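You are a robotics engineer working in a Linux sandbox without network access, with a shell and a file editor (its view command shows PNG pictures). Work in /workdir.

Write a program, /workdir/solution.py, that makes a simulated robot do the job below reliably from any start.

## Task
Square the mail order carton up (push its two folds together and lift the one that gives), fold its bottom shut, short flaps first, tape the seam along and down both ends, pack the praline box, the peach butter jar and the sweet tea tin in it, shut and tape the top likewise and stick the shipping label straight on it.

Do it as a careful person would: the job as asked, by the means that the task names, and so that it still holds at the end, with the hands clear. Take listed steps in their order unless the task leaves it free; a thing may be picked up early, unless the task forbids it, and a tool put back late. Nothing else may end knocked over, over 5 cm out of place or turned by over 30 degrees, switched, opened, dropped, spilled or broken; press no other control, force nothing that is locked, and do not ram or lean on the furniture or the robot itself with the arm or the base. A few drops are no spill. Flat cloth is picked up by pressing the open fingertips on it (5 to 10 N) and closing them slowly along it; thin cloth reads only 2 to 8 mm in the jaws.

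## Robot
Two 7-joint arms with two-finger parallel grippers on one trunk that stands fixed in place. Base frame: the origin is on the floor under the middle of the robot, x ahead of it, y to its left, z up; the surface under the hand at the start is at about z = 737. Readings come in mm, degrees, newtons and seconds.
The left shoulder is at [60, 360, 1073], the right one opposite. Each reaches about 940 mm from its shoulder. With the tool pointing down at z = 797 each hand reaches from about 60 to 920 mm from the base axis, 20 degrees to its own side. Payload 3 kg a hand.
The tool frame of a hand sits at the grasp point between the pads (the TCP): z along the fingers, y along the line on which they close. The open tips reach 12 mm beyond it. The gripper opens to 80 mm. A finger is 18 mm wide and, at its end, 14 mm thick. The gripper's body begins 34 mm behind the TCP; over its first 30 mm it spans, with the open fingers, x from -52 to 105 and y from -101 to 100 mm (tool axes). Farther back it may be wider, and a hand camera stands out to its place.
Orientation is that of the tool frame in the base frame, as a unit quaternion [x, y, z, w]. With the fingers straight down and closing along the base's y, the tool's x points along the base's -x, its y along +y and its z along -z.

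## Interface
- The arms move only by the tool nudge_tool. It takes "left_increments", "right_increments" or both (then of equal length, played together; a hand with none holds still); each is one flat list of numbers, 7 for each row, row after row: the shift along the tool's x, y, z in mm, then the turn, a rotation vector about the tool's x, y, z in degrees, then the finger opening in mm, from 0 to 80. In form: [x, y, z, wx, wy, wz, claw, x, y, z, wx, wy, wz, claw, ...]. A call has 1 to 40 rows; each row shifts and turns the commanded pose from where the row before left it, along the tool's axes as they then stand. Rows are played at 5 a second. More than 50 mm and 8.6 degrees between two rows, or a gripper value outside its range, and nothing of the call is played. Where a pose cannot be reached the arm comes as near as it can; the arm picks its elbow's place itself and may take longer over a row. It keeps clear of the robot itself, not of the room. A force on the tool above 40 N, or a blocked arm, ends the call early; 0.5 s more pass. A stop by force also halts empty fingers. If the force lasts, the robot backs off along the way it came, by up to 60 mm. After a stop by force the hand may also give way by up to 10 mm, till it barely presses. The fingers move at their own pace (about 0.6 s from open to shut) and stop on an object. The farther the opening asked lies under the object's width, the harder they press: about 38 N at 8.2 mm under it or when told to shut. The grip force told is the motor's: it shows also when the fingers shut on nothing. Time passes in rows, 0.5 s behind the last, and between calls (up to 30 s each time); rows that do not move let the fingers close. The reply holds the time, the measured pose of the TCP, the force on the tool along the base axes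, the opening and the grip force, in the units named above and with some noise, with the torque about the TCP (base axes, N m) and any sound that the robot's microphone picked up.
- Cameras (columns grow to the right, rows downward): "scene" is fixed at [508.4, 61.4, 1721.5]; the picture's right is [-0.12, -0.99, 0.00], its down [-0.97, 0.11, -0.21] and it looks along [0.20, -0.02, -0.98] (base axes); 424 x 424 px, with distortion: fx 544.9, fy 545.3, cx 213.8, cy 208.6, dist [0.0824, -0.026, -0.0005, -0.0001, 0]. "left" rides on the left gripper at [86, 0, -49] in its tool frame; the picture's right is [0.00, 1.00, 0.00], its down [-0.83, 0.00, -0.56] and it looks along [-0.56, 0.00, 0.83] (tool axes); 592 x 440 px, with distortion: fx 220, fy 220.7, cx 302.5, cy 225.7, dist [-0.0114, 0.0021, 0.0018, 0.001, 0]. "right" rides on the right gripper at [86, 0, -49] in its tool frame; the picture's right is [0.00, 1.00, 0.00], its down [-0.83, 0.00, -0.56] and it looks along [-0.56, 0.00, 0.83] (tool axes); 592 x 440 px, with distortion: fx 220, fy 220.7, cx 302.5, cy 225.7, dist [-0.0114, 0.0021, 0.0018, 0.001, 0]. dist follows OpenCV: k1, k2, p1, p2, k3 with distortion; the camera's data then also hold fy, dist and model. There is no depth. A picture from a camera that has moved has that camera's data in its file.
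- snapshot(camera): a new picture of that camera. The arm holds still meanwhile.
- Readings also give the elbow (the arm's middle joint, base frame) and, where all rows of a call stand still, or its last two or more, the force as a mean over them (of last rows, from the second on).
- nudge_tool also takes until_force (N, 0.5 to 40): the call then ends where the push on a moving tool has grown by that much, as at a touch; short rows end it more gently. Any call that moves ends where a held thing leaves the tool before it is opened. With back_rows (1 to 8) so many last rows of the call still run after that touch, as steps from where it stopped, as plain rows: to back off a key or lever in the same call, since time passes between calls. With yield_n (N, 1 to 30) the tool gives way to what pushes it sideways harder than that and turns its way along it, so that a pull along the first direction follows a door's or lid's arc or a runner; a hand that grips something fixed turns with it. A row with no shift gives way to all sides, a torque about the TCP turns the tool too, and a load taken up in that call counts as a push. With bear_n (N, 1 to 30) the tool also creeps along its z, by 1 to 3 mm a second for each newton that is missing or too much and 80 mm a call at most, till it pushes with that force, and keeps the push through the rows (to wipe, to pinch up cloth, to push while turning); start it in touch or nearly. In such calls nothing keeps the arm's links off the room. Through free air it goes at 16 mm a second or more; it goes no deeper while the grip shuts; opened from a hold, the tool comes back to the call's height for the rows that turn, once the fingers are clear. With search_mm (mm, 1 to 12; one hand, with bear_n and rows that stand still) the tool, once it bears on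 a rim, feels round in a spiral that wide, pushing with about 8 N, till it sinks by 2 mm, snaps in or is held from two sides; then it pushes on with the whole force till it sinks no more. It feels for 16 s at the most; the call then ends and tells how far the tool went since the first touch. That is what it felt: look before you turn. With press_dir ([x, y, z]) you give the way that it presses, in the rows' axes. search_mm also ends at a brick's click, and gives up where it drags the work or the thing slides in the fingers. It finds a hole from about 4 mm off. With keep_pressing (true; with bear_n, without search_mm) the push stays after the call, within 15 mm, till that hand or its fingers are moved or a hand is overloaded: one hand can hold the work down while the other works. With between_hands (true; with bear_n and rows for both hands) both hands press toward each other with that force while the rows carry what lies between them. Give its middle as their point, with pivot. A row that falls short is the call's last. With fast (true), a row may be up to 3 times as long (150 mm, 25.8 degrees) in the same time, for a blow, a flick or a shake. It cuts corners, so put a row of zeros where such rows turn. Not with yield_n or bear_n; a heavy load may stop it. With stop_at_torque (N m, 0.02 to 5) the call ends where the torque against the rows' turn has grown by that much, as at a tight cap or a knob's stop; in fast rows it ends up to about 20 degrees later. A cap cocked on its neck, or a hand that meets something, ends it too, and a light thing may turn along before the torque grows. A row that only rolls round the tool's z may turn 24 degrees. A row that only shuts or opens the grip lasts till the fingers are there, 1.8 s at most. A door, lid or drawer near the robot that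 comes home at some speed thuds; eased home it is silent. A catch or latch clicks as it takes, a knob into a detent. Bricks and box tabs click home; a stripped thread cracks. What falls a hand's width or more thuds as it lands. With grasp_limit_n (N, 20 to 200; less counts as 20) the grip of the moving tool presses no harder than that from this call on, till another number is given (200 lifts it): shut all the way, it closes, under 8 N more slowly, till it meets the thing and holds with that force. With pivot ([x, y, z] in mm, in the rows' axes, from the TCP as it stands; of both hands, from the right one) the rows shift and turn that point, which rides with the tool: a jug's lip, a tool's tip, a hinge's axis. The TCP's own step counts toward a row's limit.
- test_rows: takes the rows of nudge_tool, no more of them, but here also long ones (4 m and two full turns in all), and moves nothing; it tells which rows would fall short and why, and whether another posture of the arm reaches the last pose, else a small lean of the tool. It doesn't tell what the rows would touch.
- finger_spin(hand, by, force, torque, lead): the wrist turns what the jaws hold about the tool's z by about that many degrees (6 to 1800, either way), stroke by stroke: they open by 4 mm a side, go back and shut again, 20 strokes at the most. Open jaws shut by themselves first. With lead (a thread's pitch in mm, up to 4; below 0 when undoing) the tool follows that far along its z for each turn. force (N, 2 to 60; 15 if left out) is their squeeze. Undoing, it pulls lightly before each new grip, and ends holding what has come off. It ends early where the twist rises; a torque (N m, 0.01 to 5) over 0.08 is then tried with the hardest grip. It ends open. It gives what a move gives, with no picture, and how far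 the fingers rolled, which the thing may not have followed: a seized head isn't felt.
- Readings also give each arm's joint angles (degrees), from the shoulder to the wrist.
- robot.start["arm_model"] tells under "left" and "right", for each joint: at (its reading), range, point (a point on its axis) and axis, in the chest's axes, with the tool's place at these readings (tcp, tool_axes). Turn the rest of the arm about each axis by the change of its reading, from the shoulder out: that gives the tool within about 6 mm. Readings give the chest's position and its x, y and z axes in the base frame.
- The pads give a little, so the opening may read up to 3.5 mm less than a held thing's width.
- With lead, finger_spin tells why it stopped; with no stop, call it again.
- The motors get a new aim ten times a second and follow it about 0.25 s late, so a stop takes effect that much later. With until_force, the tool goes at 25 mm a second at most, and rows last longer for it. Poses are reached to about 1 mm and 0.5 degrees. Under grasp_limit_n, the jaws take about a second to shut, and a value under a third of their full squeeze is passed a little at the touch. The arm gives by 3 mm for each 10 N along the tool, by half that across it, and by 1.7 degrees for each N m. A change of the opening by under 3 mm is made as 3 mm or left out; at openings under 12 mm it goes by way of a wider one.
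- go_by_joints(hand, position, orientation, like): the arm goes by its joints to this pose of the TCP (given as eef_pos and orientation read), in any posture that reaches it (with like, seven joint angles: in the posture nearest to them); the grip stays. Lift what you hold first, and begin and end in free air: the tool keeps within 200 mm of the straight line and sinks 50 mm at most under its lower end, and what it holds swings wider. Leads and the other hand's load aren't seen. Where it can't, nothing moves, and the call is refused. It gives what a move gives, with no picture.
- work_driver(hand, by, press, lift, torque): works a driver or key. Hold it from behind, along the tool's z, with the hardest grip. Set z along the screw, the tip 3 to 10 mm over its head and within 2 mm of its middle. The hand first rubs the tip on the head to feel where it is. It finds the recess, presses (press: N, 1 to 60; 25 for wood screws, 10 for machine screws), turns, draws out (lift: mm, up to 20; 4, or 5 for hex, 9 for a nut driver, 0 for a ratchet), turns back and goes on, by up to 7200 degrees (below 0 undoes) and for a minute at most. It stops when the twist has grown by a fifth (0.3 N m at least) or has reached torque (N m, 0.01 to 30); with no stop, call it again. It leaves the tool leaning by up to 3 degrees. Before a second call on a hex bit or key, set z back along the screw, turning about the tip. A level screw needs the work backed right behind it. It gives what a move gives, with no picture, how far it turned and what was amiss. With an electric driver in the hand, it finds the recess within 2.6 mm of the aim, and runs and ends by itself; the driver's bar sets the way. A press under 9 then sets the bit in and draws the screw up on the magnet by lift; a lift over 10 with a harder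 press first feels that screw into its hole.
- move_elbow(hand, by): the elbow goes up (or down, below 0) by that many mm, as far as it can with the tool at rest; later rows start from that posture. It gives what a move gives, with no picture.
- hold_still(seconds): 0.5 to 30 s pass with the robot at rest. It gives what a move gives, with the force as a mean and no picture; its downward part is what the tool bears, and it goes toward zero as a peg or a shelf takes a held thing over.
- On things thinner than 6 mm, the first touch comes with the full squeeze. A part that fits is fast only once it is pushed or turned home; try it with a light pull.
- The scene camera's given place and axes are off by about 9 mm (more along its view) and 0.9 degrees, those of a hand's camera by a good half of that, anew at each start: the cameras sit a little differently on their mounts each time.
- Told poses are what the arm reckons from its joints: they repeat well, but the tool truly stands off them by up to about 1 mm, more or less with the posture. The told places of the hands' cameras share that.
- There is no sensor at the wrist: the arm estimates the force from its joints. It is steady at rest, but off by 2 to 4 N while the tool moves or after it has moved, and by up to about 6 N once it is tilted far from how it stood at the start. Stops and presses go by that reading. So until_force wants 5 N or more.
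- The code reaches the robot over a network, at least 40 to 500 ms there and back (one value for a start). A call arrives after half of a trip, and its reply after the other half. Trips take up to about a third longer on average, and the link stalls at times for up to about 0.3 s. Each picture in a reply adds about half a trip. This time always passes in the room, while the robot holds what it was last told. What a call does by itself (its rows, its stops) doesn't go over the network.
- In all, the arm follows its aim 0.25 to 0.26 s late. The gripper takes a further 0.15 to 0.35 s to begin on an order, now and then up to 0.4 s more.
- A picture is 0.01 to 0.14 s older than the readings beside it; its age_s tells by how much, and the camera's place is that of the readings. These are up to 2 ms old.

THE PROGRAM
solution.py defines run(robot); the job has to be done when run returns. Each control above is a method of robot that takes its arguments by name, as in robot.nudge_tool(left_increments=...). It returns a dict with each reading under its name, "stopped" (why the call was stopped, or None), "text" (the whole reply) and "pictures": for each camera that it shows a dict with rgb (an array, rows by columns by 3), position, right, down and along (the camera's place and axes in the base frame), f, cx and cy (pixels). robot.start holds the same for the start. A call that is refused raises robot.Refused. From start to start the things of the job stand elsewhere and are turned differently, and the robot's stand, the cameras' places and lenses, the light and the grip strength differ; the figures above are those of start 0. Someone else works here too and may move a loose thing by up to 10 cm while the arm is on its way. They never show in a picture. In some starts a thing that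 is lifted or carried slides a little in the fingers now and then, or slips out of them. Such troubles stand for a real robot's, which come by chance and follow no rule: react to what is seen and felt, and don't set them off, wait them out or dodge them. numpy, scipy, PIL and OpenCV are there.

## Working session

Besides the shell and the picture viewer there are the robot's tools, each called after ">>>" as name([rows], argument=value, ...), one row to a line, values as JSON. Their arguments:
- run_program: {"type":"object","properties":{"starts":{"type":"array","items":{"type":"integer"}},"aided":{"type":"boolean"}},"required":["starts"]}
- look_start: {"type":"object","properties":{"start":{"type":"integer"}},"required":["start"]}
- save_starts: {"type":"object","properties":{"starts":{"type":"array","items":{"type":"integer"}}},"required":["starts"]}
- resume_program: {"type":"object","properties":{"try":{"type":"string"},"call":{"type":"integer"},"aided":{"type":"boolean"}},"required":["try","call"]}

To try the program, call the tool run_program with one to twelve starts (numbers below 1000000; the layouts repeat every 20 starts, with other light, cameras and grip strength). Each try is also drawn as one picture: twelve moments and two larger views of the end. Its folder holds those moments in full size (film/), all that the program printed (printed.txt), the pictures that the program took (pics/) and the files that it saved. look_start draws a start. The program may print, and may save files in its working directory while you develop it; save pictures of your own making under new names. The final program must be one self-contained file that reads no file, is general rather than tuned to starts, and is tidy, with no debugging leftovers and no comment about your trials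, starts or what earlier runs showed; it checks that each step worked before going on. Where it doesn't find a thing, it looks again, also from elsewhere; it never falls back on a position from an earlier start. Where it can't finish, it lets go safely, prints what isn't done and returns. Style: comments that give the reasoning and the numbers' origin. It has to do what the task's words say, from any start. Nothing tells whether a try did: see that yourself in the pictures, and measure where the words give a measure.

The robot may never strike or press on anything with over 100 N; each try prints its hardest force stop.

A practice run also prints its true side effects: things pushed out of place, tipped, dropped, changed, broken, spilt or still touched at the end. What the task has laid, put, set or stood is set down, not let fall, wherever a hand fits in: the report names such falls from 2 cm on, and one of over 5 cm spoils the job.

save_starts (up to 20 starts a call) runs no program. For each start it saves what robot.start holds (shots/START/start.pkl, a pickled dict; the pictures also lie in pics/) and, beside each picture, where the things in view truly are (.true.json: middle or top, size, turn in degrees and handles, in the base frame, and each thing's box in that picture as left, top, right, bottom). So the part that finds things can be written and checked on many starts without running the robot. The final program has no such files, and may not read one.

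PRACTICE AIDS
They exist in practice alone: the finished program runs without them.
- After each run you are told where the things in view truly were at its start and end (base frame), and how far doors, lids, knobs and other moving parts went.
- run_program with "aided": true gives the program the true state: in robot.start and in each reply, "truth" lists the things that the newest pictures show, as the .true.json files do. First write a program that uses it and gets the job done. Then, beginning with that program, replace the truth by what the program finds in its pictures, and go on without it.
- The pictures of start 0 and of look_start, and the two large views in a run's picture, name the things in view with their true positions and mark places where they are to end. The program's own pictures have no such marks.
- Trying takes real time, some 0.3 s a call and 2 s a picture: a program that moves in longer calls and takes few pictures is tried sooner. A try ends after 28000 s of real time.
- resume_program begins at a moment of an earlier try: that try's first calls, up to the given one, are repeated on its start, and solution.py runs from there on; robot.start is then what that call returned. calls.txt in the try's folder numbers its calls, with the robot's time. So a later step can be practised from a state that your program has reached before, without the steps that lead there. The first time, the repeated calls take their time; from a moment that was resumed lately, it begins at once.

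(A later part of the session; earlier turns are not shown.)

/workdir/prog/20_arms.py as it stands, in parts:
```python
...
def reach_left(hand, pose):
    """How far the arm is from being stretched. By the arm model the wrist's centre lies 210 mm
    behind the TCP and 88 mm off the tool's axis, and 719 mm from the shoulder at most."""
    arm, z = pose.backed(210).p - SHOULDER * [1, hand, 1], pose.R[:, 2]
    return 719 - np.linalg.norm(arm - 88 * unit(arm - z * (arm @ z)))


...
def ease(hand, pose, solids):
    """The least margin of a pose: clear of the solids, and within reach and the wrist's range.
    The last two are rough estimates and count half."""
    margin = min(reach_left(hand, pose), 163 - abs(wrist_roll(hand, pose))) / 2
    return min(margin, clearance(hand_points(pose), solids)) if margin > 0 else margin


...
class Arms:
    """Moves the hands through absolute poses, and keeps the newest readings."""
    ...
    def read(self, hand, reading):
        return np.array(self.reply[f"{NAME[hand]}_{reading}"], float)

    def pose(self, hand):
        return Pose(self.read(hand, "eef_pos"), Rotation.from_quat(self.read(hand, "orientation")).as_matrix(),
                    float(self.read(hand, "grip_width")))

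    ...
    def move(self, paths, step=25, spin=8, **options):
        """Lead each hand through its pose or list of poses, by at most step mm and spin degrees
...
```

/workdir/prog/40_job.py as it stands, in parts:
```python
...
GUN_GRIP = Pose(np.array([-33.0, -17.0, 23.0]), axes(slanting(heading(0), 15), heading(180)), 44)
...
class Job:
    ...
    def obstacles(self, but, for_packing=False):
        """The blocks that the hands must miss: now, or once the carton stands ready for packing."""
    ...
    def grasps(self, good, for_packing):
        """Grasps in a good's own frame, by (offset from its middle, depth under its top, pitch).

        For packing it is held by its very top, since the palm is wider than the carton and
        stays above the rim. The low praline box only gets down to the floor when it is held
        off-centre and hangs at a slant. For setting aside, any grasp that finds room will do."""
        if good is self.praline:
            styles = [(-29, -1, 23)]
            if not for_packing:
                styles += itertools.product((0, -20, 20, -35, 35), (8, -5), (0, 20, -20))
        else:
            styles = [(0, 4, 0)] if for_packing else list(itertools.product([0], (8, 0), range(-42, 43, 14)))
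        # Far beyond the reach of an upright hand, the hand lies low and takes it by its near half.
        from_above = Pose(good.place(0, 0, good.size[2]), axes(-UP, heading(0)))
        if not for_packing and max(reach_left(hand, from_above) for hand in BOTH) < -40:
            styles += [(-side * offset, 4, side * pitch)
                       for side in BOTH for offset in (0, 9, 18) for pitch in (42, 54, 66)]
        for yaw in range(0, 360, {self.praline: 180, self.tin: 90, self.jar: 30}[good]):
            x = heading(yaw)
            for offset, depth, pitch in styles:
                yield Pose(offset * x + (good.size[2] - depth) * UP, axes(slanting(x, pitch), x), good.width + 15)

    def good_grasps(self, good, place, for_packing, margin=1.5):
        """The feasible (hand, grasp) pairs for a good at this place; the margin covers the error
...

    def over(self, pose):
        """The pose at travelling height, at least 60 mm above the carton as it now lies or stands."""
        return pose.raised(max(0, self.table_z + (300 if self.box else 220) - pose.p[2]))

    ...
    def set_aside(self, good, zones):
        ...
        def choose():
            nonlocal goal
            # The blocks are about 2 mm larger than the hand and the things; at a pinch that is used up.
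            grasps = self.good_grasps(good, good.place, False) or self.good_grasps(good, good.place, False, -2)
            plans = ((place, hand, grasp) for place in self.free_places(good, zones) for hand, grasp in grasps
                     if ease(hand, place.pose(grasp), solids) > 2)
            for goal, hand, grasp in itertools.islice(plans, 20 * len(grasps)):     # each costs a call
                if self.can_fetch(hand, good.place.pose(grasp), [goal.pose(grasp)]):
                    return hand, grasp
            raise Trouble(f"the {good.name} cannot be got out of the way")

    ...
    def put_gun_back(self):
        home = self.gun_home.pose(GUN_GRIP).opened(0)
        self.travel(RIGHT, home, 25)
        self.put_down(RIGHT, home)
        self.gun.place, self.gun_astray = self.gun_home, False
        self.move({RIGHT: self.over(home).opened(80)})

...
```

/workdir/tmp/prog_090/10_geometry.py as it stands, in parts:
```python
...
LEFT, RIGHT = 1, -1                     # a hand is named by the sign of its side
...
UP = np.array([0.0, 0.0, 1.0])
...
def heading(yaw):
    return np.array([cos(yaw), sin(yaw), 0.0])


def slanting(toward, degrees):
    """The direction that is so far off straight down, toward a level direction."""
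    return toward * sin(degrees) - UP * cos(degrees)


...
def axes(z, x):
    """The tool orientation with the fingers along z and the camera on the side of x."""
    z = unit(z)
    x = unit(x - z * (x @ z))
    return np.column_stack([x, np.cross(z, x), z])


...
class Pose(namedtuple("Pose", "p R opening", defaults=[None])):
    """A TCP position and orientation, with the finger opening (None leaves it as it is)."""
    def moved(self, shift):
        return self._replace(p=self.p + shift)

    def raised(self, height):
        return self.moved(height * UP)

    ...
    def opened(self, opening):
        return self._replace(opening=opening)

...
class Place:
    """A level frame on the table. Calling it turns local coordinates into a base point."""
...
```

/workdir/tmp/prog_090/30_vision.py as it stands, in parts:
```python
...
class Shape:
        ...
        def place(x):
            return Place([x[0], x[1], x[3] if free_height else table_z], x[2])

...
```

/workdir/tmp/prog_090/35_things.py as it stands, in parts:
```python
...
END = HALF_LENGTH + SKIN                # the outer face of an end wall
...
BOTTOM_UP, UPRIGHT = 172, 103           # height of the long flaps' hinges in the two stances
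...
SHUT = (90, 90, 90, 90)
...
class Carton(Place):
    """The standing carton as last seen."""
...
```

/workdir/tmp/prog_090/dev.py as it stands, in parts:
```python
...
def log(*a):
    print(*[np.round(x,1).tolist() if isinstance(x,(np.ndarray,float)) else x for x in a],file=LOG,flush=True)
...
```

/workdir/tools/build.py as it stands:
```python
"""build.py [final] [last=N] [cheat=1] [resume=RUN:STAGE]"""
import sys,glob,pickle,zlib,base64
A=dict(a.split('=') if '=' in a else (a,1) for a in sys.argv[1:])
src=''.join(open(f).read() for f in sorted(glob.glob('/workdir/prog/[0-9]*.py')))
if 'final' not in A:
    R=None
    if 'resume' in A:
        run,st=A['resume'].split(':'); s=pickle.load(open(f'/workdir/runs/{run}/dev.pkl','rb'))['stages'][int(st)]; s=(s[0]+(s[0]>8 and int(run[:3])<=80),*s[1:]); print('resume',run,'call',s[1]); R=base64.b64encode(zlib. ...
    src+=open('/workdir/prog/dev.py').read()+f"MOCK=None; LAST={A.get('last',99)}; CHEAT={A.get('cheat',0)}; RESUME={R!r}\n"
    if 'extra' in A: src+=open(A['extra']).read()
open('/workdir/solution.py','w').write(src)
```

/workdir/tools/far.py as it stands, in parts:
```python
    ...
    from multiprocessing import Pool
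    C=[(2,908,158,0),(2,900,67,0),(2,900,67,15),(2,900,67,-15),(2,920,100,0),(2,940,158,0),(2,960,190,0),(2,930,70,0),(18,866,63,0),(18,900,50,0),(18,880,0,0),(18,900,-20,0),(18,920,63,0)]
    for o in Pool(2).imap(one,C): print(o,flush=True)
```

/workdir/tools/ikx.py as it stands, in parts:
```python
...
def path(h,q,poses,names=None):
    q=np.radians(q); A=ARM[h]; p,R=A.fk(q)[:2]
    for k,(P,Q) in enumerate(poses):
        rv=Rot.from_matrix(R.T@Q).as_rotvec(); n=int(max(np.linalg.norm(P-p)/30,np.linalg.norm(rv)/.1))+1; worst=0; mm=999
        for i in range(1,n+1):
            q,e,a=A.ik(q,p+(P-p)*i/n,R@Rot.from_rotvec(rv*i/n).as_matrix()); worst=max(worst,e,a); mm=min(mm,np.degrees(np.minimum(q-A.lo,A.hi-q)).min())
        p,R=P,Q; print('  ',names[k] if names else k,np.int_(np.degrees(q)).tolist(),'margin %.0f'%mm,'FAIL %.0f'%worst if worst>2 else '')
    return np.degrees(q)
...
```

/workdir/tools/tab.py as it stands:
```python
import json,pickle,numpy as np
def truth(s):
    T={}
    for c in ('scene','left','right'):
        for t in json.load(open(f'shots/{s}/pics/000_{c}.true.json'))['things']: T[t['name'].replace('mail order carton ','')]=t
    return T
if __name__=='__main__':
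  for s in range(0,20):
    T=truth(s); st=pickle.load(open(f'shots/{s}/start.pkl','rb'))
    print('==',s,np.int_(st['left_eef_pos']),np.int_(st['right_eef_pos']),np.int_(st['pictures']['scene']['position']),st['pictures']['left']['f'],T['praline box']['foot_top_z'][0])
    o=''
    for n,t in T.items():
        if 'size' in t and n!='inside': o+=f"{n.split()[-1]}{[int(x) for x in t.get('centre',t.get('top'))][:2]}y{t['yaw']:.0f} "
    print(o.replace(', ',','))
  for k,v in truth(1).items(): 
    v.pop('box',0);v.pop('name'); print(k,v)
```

```bash
cd /workdir && export OMP_NUM_THREADS=1 && python - <<'E'
import sys; sys.path.insert(0,'tools'); from ed import *
sub('''        # Far beyond the reach of an upright hand, the hand lies low and takes it by its near half.
        from_above = Pose(good.place(0, 0, good.size[2]), axes(-UP, heading(0)))
        if not for_packing and max(reach_left(hand, from_above) for hand in BOTH) < -40:
            styles += [(-side * offset, 4, side * pitch)
                       for side in BOTH for offset in (0, 9, 18) for pitch in (42, 54, 66)]
''','')
sub('''    def over(self, pose):''','''    def stretched_grasps(self, good):
        """(hand, grasp) pairs for a good that an upright hand is far from reaching. The hand lies
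        low, camera up, and takes it by its near half: as near its middle and as square as the
        arm's length allows. Fingers that close up to 20 degrees askew turn it into line."""
        solids = self.obstacles(good)
        if max(reach_left(hand, Pose(good.place.origin, axes(-UP, heading(0)))) for hand in BOTH) > -40:
            return
        for offset, askew, pitch, yaw, hand in itertools.product((0, 8, 16, 20, 24, 27), (0, 10, -10, 20, -20),
                                                                 (45, 55, 65, 72), range(0, 360, 90), BOTH):
            x = heading(yaw + askew)
            grasp = Pose((good.size[2] - 4) * UP - offset * x, axes(slanting(x, pitch), x), 80)
            if ease(hand, good.place.pose(grasp), solids) > 0 and good.size[1 - yaw // 90 % 2] < 60:
                yield hand, grasp

    def over(self, pose):''')
sub('''            grasps = self.good_grasps(good, good.place, False) or self.good_grasps(good, good.place, False, -2)
''','''            grasps = self.good_grasps(good, good.place, False) or [
                *self.good_grasps(good, good.place, False, -2), *itertools.islice(self.stretched_grasps(good), 12)]
''')
E
sed -i 's/(2,930,70,0),/(2,931,63,0),(2,940,60,0),/; s/s.n>60/s.n>300/' tools/far.py; python tools/far.py; python tools/build.py last=1 resume=093_start2:101
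```

```text
(2, 908, 158, 0) d872 left off0 pitch42 camz0.7 reach14 goal[[759, 393]] tests1 1s
(2, 900, 67, 0) d890 left off0 pitch45 camz0.7 reach4 goal[[759, 393]] tests1 2s
(2, 900, 67, 15) d890 left off0 pitch42 camz-0.7 reach4 goal[[759, 393]] tests1 2s
(2, 900, 67, -15) d890 left off0 pitch42 camz0.7 reach6 goal[[821, 420]] tests1 2s
(2, 920, 100, 0) d898 left off0 pitch65 camz0.9 reach6 goal[[759, 393]] tests2 2s
(2, 940, 158, 0) d903 left off8 pitch55 camz0.8 reach9 goal[[759, 393]] tests6 2s
(2, 960, 190, 0) d916 the sweet tea tin cannot be got out of the way tests0 1s
(2, 931, 63, 0) d920 the sweet tea tin cannot be got out of the way tests240 12s
(2, 940, 60, 0) d930 the sweet tea tin cannot be got out of the way tests80 5s
(18, 866, 63, 0) d859 left off0 pitch28 camz0.5 reach15 goal[[823, 309]] tests2 1s
(18, 900, 50, 0) d895 left off16 pitch55 camz0.8 reach7 goal[[760, 284]] tests6 1s
(18, 880, 0, 0) d896 right off0 pitch42 camz0.7 reach5 goal[[655, 294]] tests1 2s
(18, 900, -20, 0) d922 right off8 pitch55 camz0.8 reach6 goal[[655, 294]] tests2 2s
(18, 920, 63, 0) d910 the sweet tea tin cannot be got out of the way tests0 1s
resume 093_start2 call 32
```

>>> resume_program(try="093_start2", call=32, aided=true)

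```text
start 2: the program ran to its end; ended at 138 s after 42 calls; force stops 0; side effects: none; picture: runs/094_start2/film.png
truly, at the start (base frame, mm): mail order carton middle [701.0, 49.0, 742.0], turned -100.0 degrees; praline box middle [691.0, 300.0, 760.0], turned -85.0 degrees; mail order carton inside top [657.0, 57.0, 813.0], turned -100.0 degrees; peach butter jar middle [626.0, -241.0, 773.0], turned -58.0 degrees; sweet tea tin middle [908.0, 158.0, 773.0], turned -66.0 degrees; shipping label middle [835.0, 303.0, 815.0], turned -77.0 degrees; mail order carton back bottom flap middle [591.0, -73.0, 751.0], turned to 0.0 degrees (shut 90.0, open 0.0); mail order carton back wall middle [676.0, -88.0, 751.0], turned to 178.0 degrees (shut 90.0, open 0.0); mail order carton left bottom flap middle [625.0, 94.0, 748.0], turned to 0.0 degrees (shut 90.0, open 0.0); mail order carton back top flap middle [760.0, -104.0, 751.0], turned to 0.0 degrees (shut 90.0, open 0.0); mail order carton front bottom flap middle [616.0, 65.0, 742.0], turned to 0.0 degrees (shut 90.0, open 0.0); mail order carton left wall middle [706.0, 79.0, 748.0], turned to 2.0 degrees (shut 90.0, open 0.0); label feeder middle [865.0, 310.0, 777.0], turned -77.0 degrees
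truly, at the end (base frame, mm): mail order carton middle [701.0, 49.0, 742.0], turned -100.0 degrees; praline box middle [691.0, 300.0, 760.0], turned -85.0 degrees; mail order carton inside top [657.0, 57.0, 813.0], turned -100.0 degrees; peach butter jar middle [672.0, -384.0, 773.0], turned -58.0 degrees; sweet tea tin middle [782.0, 406.0, 773.0], turned -80.0 degrees; shipping label middle [835.0, 303.0, 815.0], turned -77.0 degrees; mail order carton left bottom flap middle [625.0, 94.0, 748.0], turned to 0.0 degrees (shut 90.0, open 0.0); mail order carton right bottom flap middle [589.0, -103.0, 744.0], turned to -0.0 degrees (shut 90.0, open 0.0); mail order carton back bottom flap middle [591.0, -73.0, 751.0], turned to 0.0 degrees (shut 90.0, open 0.0); mail order carton right wall middle [670.0, -118.0, 744.0], turned to 2.0 degrees (shut 90.0, open 0.0); mail order carton front bottom flap middle [616.0, 65.0, 742.0], turned to 0.0 degrees (shut 90.0, open 0.0); mail order carton back wall middle [676.0, -88.0, 751.0], turned to 178.0 degrees (shut 90.0, open 0.0); mail order carton left wall middle [706.0, 79.0, 748.0], turned to 2.0 degrees (shut 90.0, open 0.0); mail order carton right top flap middle [751.0, -133.0, 744.0], turned to -0.0 degrees (shut 90.0, open 0.0); mail order carton back top flap middle [760.0, -104.0, 751.0], turned to 0.0 degrees (shut 90.0, open 0.0); mail order carton left top flap middle [787.0, 64.0, 748.0], turned to 0.0 degrees (shut 90.0, open 0.0)
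truly, parts that move: mail order carton back bottom flap turns from 90 (shut) to 0 (open) degrees: 0 at the start, 0 to 0 on the way, 0 at the end; mail order carton back wall turns from 90 (shut) to 0 (open) degrees: 178 at the start, 178 to 178 on the way, 178 at the end; mail order carton left bottom flap turns from 90 (shut) to 0 (open) degrees: 0 at the start, 0 to 0 on the way, 0 at the end; mail order carton back top flap turns from 90 (shut) to 0 (open) degrees: 0 at the start, 0 to 0 on the way, 0 at the end; mail order carton front bottom flap turns from 90 (shut) to 0 (open) degrees: 0 at the start, 0 to 0 on the way, 0 at the end; mail order carton left wall turns from 90 (shut) to 0 (open) degrees: 2 at the start, 2 to 2 on the way, 2 at the end; mail order carton left top flap turns from 90 (shut) to 0 (open) degrees: 0 at the start, 0 to 0 on the way, 0 at the end; mail order carton front top flap turns from 90 (shut) to 0 (open) degrees: 0 at the start, 0 to 0 on the way, 0 at the end
```

```bash
cd /workdir && head -40 runs/094_start2/log.txt | cut -c1-200 | sed 's/ w2 b.*//'
```

```text
== STAGE 1 make_room call 32
#33 can_fetch:1379 left hand would fall short: row 5 (row 5: joint 6 at its end (1 is at the shoulder); short by 170.0 mm and 0.0 degrees; no clear posture reaches the last pose from here; it does wit
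#34 can_fetch:1379 left hand would fall short: row 5 (row 5: joint 5 at its end (1 is at the shoulder); short by 112.0 mm and 0.0 degrees; no clear posture reaches the last pose from here; it does wit
#37 travel:1376 nu t67 l[0,1,-1]F[0,-4,2]w80 r[0,0,0]F[-2,1,-2]w80
#38 take:1390 nu t69 l[0,1,0]F[1,-3,3]w80 r[0,0,0]F[-2,0,-2]w80
#39 take:1391 ho t70 l[0,1,0]F[1,-3,3]w80 r[0,0,0]F[-1,0,-2]w80
  FIT tin [0] [929.7, 64.8, 739.4] 25.0 s0.49 err[0.5, -2.2] -0.0 tilt0 0.1s
#41 take:1390 nu t73 l[0,-1,0]F[0,-3,4]w80 r[0,0,0]F[-1,0,-1]w80
#42 take:1391 ho t74 l[0,0,0]F[0,-3,3]w80 r[0,0,0]F[-1,0,-1]w80
  FIT tin [1] [930.2, 64.3, 739.4] 24.9 s0.59 err[0.2, -1.5] 0.1 tilt0 0.1s
#44 close_on:1404 nu t78 l[1,1,2]F[0,-3,4]w80 r[0,0,0]F[-1,0,-1]w80
#45 close_on:1405 nu t81 l[0,1,0]F[0,-3,3]w52 r[0,0,0]F[-1,0,-1]w80
#46 set_aside:1567 nu t89 l[-1,0,2]F[0,-2,1]w52 r[0,0,0]F[0,2,-1]w80
#47 put_down:1416 nu t90 l[0,-1,2]F[0,-4,2]w52 r[0,0,0]F[0,2,-1]w80
#48 put_down:1419 nu t92 l[0,-1,1]F[0,-4,3]w66 r[0,0,0]F[0,2,-1]w80
#49 put_down:1421 nu t94 l[0,0,1]F[0,-4,3]w66 r[0,0,0]F[0,2,-2]w80
#50 set_aside:1570 nu t96 l[0,-1,1]F[0,-4,1]w80 r[0,0,0]F[0,2,-2]w80
#51 see_again:1155 ho t97 l[0,-1,1]F[0,-4,2]w80 r[0,0,0]F[0,2,-2]w80
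  FIT tin [2] [783.2, 407.7, 739.4] 10.2 s0.62 err[-1.5, -1.4] -0.2 tilt0 0.1s
#54 travel:1376 nu t103 l[-1,0,0]F[2,-2,0]w80 r[0,0,0]F[1,1,-2]w80
#57 travel:1376 nu t108 l[-1,0,0]F[2,-2,0]w80 r[0,0,1]F[1,0,0]w62
#58 take:1390 nu t109 l[-1,1,0]F[2,-2,0]w80 r[0,1,1]F[-1,1,-1]w62
#59 take:1391 ho t111 l[-1,1,0]F[2,-2,0]w80 r[0,1,1]F[-1,2,-1]w62
  FIT jar [3] [624.8, -242.1, 739.4] -1.9 s0.58 err[1.2, 1.2] 33.9 tilt0 0.0s
#61 take:1390 nu t113 l[-1,1,0]F[1,-2,-1]w80 r[1,0,0]F[0,2,0]w62
#62 take:1391 ho t115 l[-1,1,0]F[1,-2,-1]w80 r[0,-1,0]F[0,1,-2]w62
  FIT jar [4] [623.0, -242.9, 739.4] -0.7 s0.56 err[3.0, 1.9] 32.7 tilt0 0.0s
#64 close_on:1404 nu t118 l[-1,1,0]F[1,-2,-1]w80 r[0,0,0]F[0,2,1]w62
#65 close_on:1405 nu t121 l[-1,1,0]F[1,-2,-1]w80 r[0,0,0]F[0,0,1]w44
#66 set_aside:1567 nu t124 l[-1,0,0]F[2,-2,0]w80 r[0,0,-1]F[0,2,-2]w44
#67 put_down:1416 nu t125 l[-1,1,0]F[2,-2,0]w80 r[0,0,1]F[0,1,1]w44
#68 put_down:1419 nu t128 l[-1,1,0]F[2,-2,0]w80 r[0,0,1]F[0,1,0]w58
#69 put_down:1421 nu t130 l[-1,0,0]F[2,-2,-1]w80 r[1,0,0]F[-1,0,-2]w58
#70 set_aside:1570 nu t131 l[-1,0,0]F[1,-2,0]w80 r[0,0,-2]F[0,2,-3]w62
#71 see_again:1155 ho t132 l[-1,1,0]F[1,-2,0]w80 r[0,0,-1]F[1,2,-3]w62
  FIT jar [5] [671.4, -385.0, 739.4] 1.4 s0.61 err[0.6, 1.0] 30.6 tilt0 0.0s
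#74 travel:1376 nu t138 l[-1,1,0]F[2,-1,-1]w80 r[-1,0,1]F[0,0,0]w80
== DONE
```

```bash
cd /workdir && export OMP_NUM_THREADS=1 && cat > tmp/pre4.py <<'E'
def PRE(job):
    a=job.arms; R=a.robot; a.aim[RIGHT]=a.aim[RIGHT].opened(0); a.held[RIGHT]=22; job.taken_from[RIGHT]=job.gun_home.pose(GUN_GRIP).opened(0)
    box=job.box=Carton(Place([636,30,job.table_z],-10),BOTTOM_UP,SHUT); job.tape_laid=job.gun_astray=True
    a.move({RIGHT:a.aim[RIGHT].moved((END+30)*box.ex+20*UP-250*box.ey),LEFT:a.aim[LEFT].raised(120)})
    gj=Arms.go_by_joints
    def g(s,h,p,like):
        r=gj(s,h,p,like); log('== GJ',r,p.p,like,np.int_(s.read(h,'joint angles')).tolist()); return r
    Arms.go_by_joints=g
    job.put_gun_back()
E
python tools/build.py resume=090_start227:108 extra=tmp/pre4.py last=9
```

```text
resume 090_start227 call 218
```

>>> resume_program(try="090_start227", call=218)

```text
start 227: the program ran to its end; ended at 530 s after 22 calls; force stops 0; side effects: none; picture: runs/095_start227/film.png
truly, at the start (base frame, mm): mail order carton middle [677.0, 137.0, 741.0], turned -83.0 degrees; praline box middle [666.0, 416.0, 759.0], turned 90.0 degrees; mail order carton inside top [633.0, 132.0, 812.0], turned -83.0 degrees; peach butter jar middle [632.0, -191.0, 772.0], turned -73.0 degrees; sweet tea tin middle [574.0, 354.0, 772.0], turned 162.0 degrees; shipping label middle [762.0, 354.0, 814.0], turned -83.0 degrees; mail order carton back bottom flap middle [609.0, -12.0, 750.0], turned to 0.0 degrees (shut 90.0, open 0.0); label feeder middle [793.0, 358.0, 776.0], turned -83.0 degrees; mail order carton left bottom flap middle [592.0, 157.0, 747.0], turned to 0.0 degrees (shut 90.0, open 0.0); mail order carton front bottom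 flap middle [592.0, 127.0, 741.0], turned to 0.0 degrees (shut 90.0, open 0.0); mail order carton left wall middle [674.0, 167.0, 747.0], turned to 2.0 degrees (shut 90.0, open 0.0); mail order carton back wall middle [694.0, -2.0, 750.0], turned to 178.0 degrees (shut 90.0, open 0.0)
truly, at the end (base frame, mm): mail order carton middle [624.0, -41.0, 860.0], turned -10.0 degrees; praline box middle [666.0, 416.0, 759.0], turned 90.0 degrees; mail order carton inside top [636.0, 30.0, 905.0], turned -10.0 degrees; peach butter jar middle [684.0, -360.0, 772.0], turned -73.0 degrees; sweet tea tin middle [574.0, 354.0, 772.0], turned 162.0 degrees; shipping label middle [762.0, 354.0, 814.0], turned -83.0 degrees; mail order carton front bottom flap middle [630.0, -6.0, 911.0], turned to 90.3 degrees (shut 90.0, open 0.0); mail order carton left bottom flap middle [571.0, 41.0, 907.0], turned to 89.9 degrees (shut 90.0, open 0.0); mail order carton right bottom flap middle [701.0, 19.0, 907.0], turned to 89.9 degrees (shut 90.0, open 0.0); mail order carton back bottom flap middle [642.0, 66.0, 911.0], turned to 90.3 degrees (shut 90.0, open 0.0); mail order carton left wall middle [536.0, 47.0, 860.0], turned to 89.7 degrees (shut 90.0, open 0.0); mail order carton right wall middle [736.0, 13.0, 860.0], turned to 89.7 degrees (shut 90.0, open 0.0); mail order carton back wall middle [648.0, 101.0, 860.0], turned to 90.3 degrees (shut 90.0, open 0.0); mail order carton front top flap middle [624.0, -40.0, 774.0], turned to 1.0 degrees (shut 90.0, open 0.0); mail order carton left top flap middle [536.0, 47.0, 778.0], turned to 0.4 degrees (shut 90.0, open 0.0); mail order carton right top flap middle [736.0, 13.0, 778.0], turned to 0.0 degrees (shut 90.0, open 0.0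)
truly, parts that move: mail order carton back bottom flap turns from 90 (shut) to 0 (open) degrees: 0 at the start, 0 to 90.3 on the way, 90.3 at the end; mail order carton left bottom flap turns from 90 (shut) to 0 (open) degrees: 0 at the start, 0 to 89.9 on the way, 89.9 at the end; mail order carton front bottom flap turns from 90 (shut) to 0 (open) degrees: 0 at the start, 0 to 90.3 on the way, 90.3 at the end; mail order carton left wall turns from 90 (shut) to 0 (open) degrees: 2 at the start, 2 to 89.7 on the way, 89.7 at the end; mail order carton back wall turns from 90 (shut) to 0 (open) degrees: 178 at the start, 90.3 to 178 on the way, 90.3 at the end; mail order carton right bottom flap turns from 90 (shut) to 0 (open) degrees: 89.9 at the start, 89.9 to 89.9 on the way, 89.9 at the end; mail order carton right wall turns from 90 (shut) to 0 (open) degrees: 89.7 at the start, 89.7 to 89.7 on the way, 89.7 at the end; mail order carton back top flap turns from 90 (shut) to 0 (open) degrees: 3 at the start, 1.5 to 3 on the way, 1.5 at the end
```

```bash
cd /workdir && head -40 runs/095_start227/log.txt | cut -c1-200 | sed 's/ w2 b.*//'
```

```text
== STAGE 8 tape call 218
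#219  nu t488 l[-2,0,-8]F[0,-1,1]w80 r[0,0,-1]F[-1,4,-1]w22  
#220 travel:1368 right hand would fall short: row 2, 3 (row 2: joint 5, 6 at its end (1 is at the shoulder); short by 126.0 mm and 51.0 degrees; another posture of the arm reaches the last pose)
#221 travel:1371 nu t490 l[-2,0,-8]F[0,-1,0]w80 r[1,0,-1]F[-1,2,-2]w22  
== GJ False [751.4, -266.5, 1138.6] (0, 20, 0, 100, 0, 60) [-76, 71, 121, 119, 155, -32, -73]
== GJ False [751.4, -266.5, 1138.6] (0, 20, 0, 100, 0, 60) [-76, 71, 121, 119, 155, -32, -73]
#222 travel:1374 go t495 l[-2,0,-8]F[1,0,1]w80 r[266,-76,-109]F[0,3,-2]w22  
== GJ True [751.4, -266.5, 1138.6] (0, 20, 0, 100, 0, 60) [-6, 19, 0, 101, 86, 72, 20]
#224 travel:1376 nu t500 l[-2,0,-8]F[1,0,0]w80 r[1,1,0]F[0,1,-2]w22  
#225 put_down:1415 nu t504 l[-2,0,-8]F[1,0,0]w80 r[0,1,0]F[0,0,-2]w22  
#226 put_down:1416 nu t507 l[-2,0,-8]F[2,0,0]w80 r[1,0,1]F[0,0,1]w22  
#227 put_down:1419 nu t508 l[-2,0,-8]F[2,0,0]w80 r[1,0,1]F[1,1,3]w36  
#228 put_down:1421 nu t510 l[-2,0,-8]F[2,0,0]w80 r[0,1,1]F[0,0,0]w36  
#229 put_gun_back:1958 nu t512 l[-2,0,-8]F[1,0,0]w80 r[0,0,1]F[0,0,0]w80  
#230 check_tape:2065 nu t517 l[-3,-1,-7]F[0,-1,1]w80 r[0,-1,1]F[1,0,1]w80  
#231 check_tape:2065 ho t518 l[-3,0,-8]F[0,0,1]w80 r[0,-1,1]F[1,0,1]w80  
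#234 check_tape:2066 nu t524 l[-1,-2,1]F[0,1,1]w80 r[0,0,0]F[1,0,1]w80  
#235 check_tape:2067 nu t526 l[-1,-2,1]F[0,0,2]w80 r[-1,1,1]F[-1,0,1]w80  
#236 check_tape:2067 ho t527 l[0,-2,1]F[0,0,1]w80 r[-1,0,1]F[-1,0,1]w80  
#238 check_tape:2068 nu t530 l[0,-2,1]F[0,0,1]w80 r[1,0,-1]F[0,0,0]w80  
  TAPE [0, 1, 2] [0.87, 0.94, 0.94, 0.72]
== STAGE 9 retrieve_gun call 238
== DONE
```

```bash
cd /workdir && export OMP_NUM_THREADS=1 && python tools/build.py && MG=0 python tools/mock2.py | sed 's/HIT close_on:[0-9]* right tape gun -[0-9]*//' | cut -c1-150; python tools/build.py final && python -m pyflakes solution.py 2>&1 | head; awk 'length>120' solution.py | wc -l; python -c "import ast;ast.parse(open('solution.py').read())" && cp solution.py tmp/final_096.py && rm -rf tmp/prog_096 && cp -r prog tmp/prog_096
```

```text
L0 spot [663, -20] t813  | ; HIT turn_over:2114 left shipping label -1
L1 spot [655, -48] t811  | 
L2 spot [666, -6] t817  | 
L3 spot [678, -4] t793  | 
L4 spot [627, -19] t816  | 
L5 spot [633, 11] t809  | 
L6 spot [623, -63] t815  | 
L7 spot [635, 37] t772  | 
L8 spot [632, -35] t794  | 
L9 spot [613, -46] t812  | ; HIT turn_over:2114 left shipping label -0
L10 spot [634, -64] t822  | 
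L11 spot [658, -15] t814  | 
L12 spot [661, -41] t814  | 
L13 spot [668, 25] t799  | 
L14 spot [648, -51] t814  | 
L15 spot [707, -24] t795  | ; HIT turn_over:2114 left shipping label -0
L16 spot [695, -78] t815  | 
L17 spot [626, -58] t797  | 
L18 spot [631, -34] t823  | 
L19 spot [658, -30] t785  | 
python3.13: No module named pyflakes
0
```

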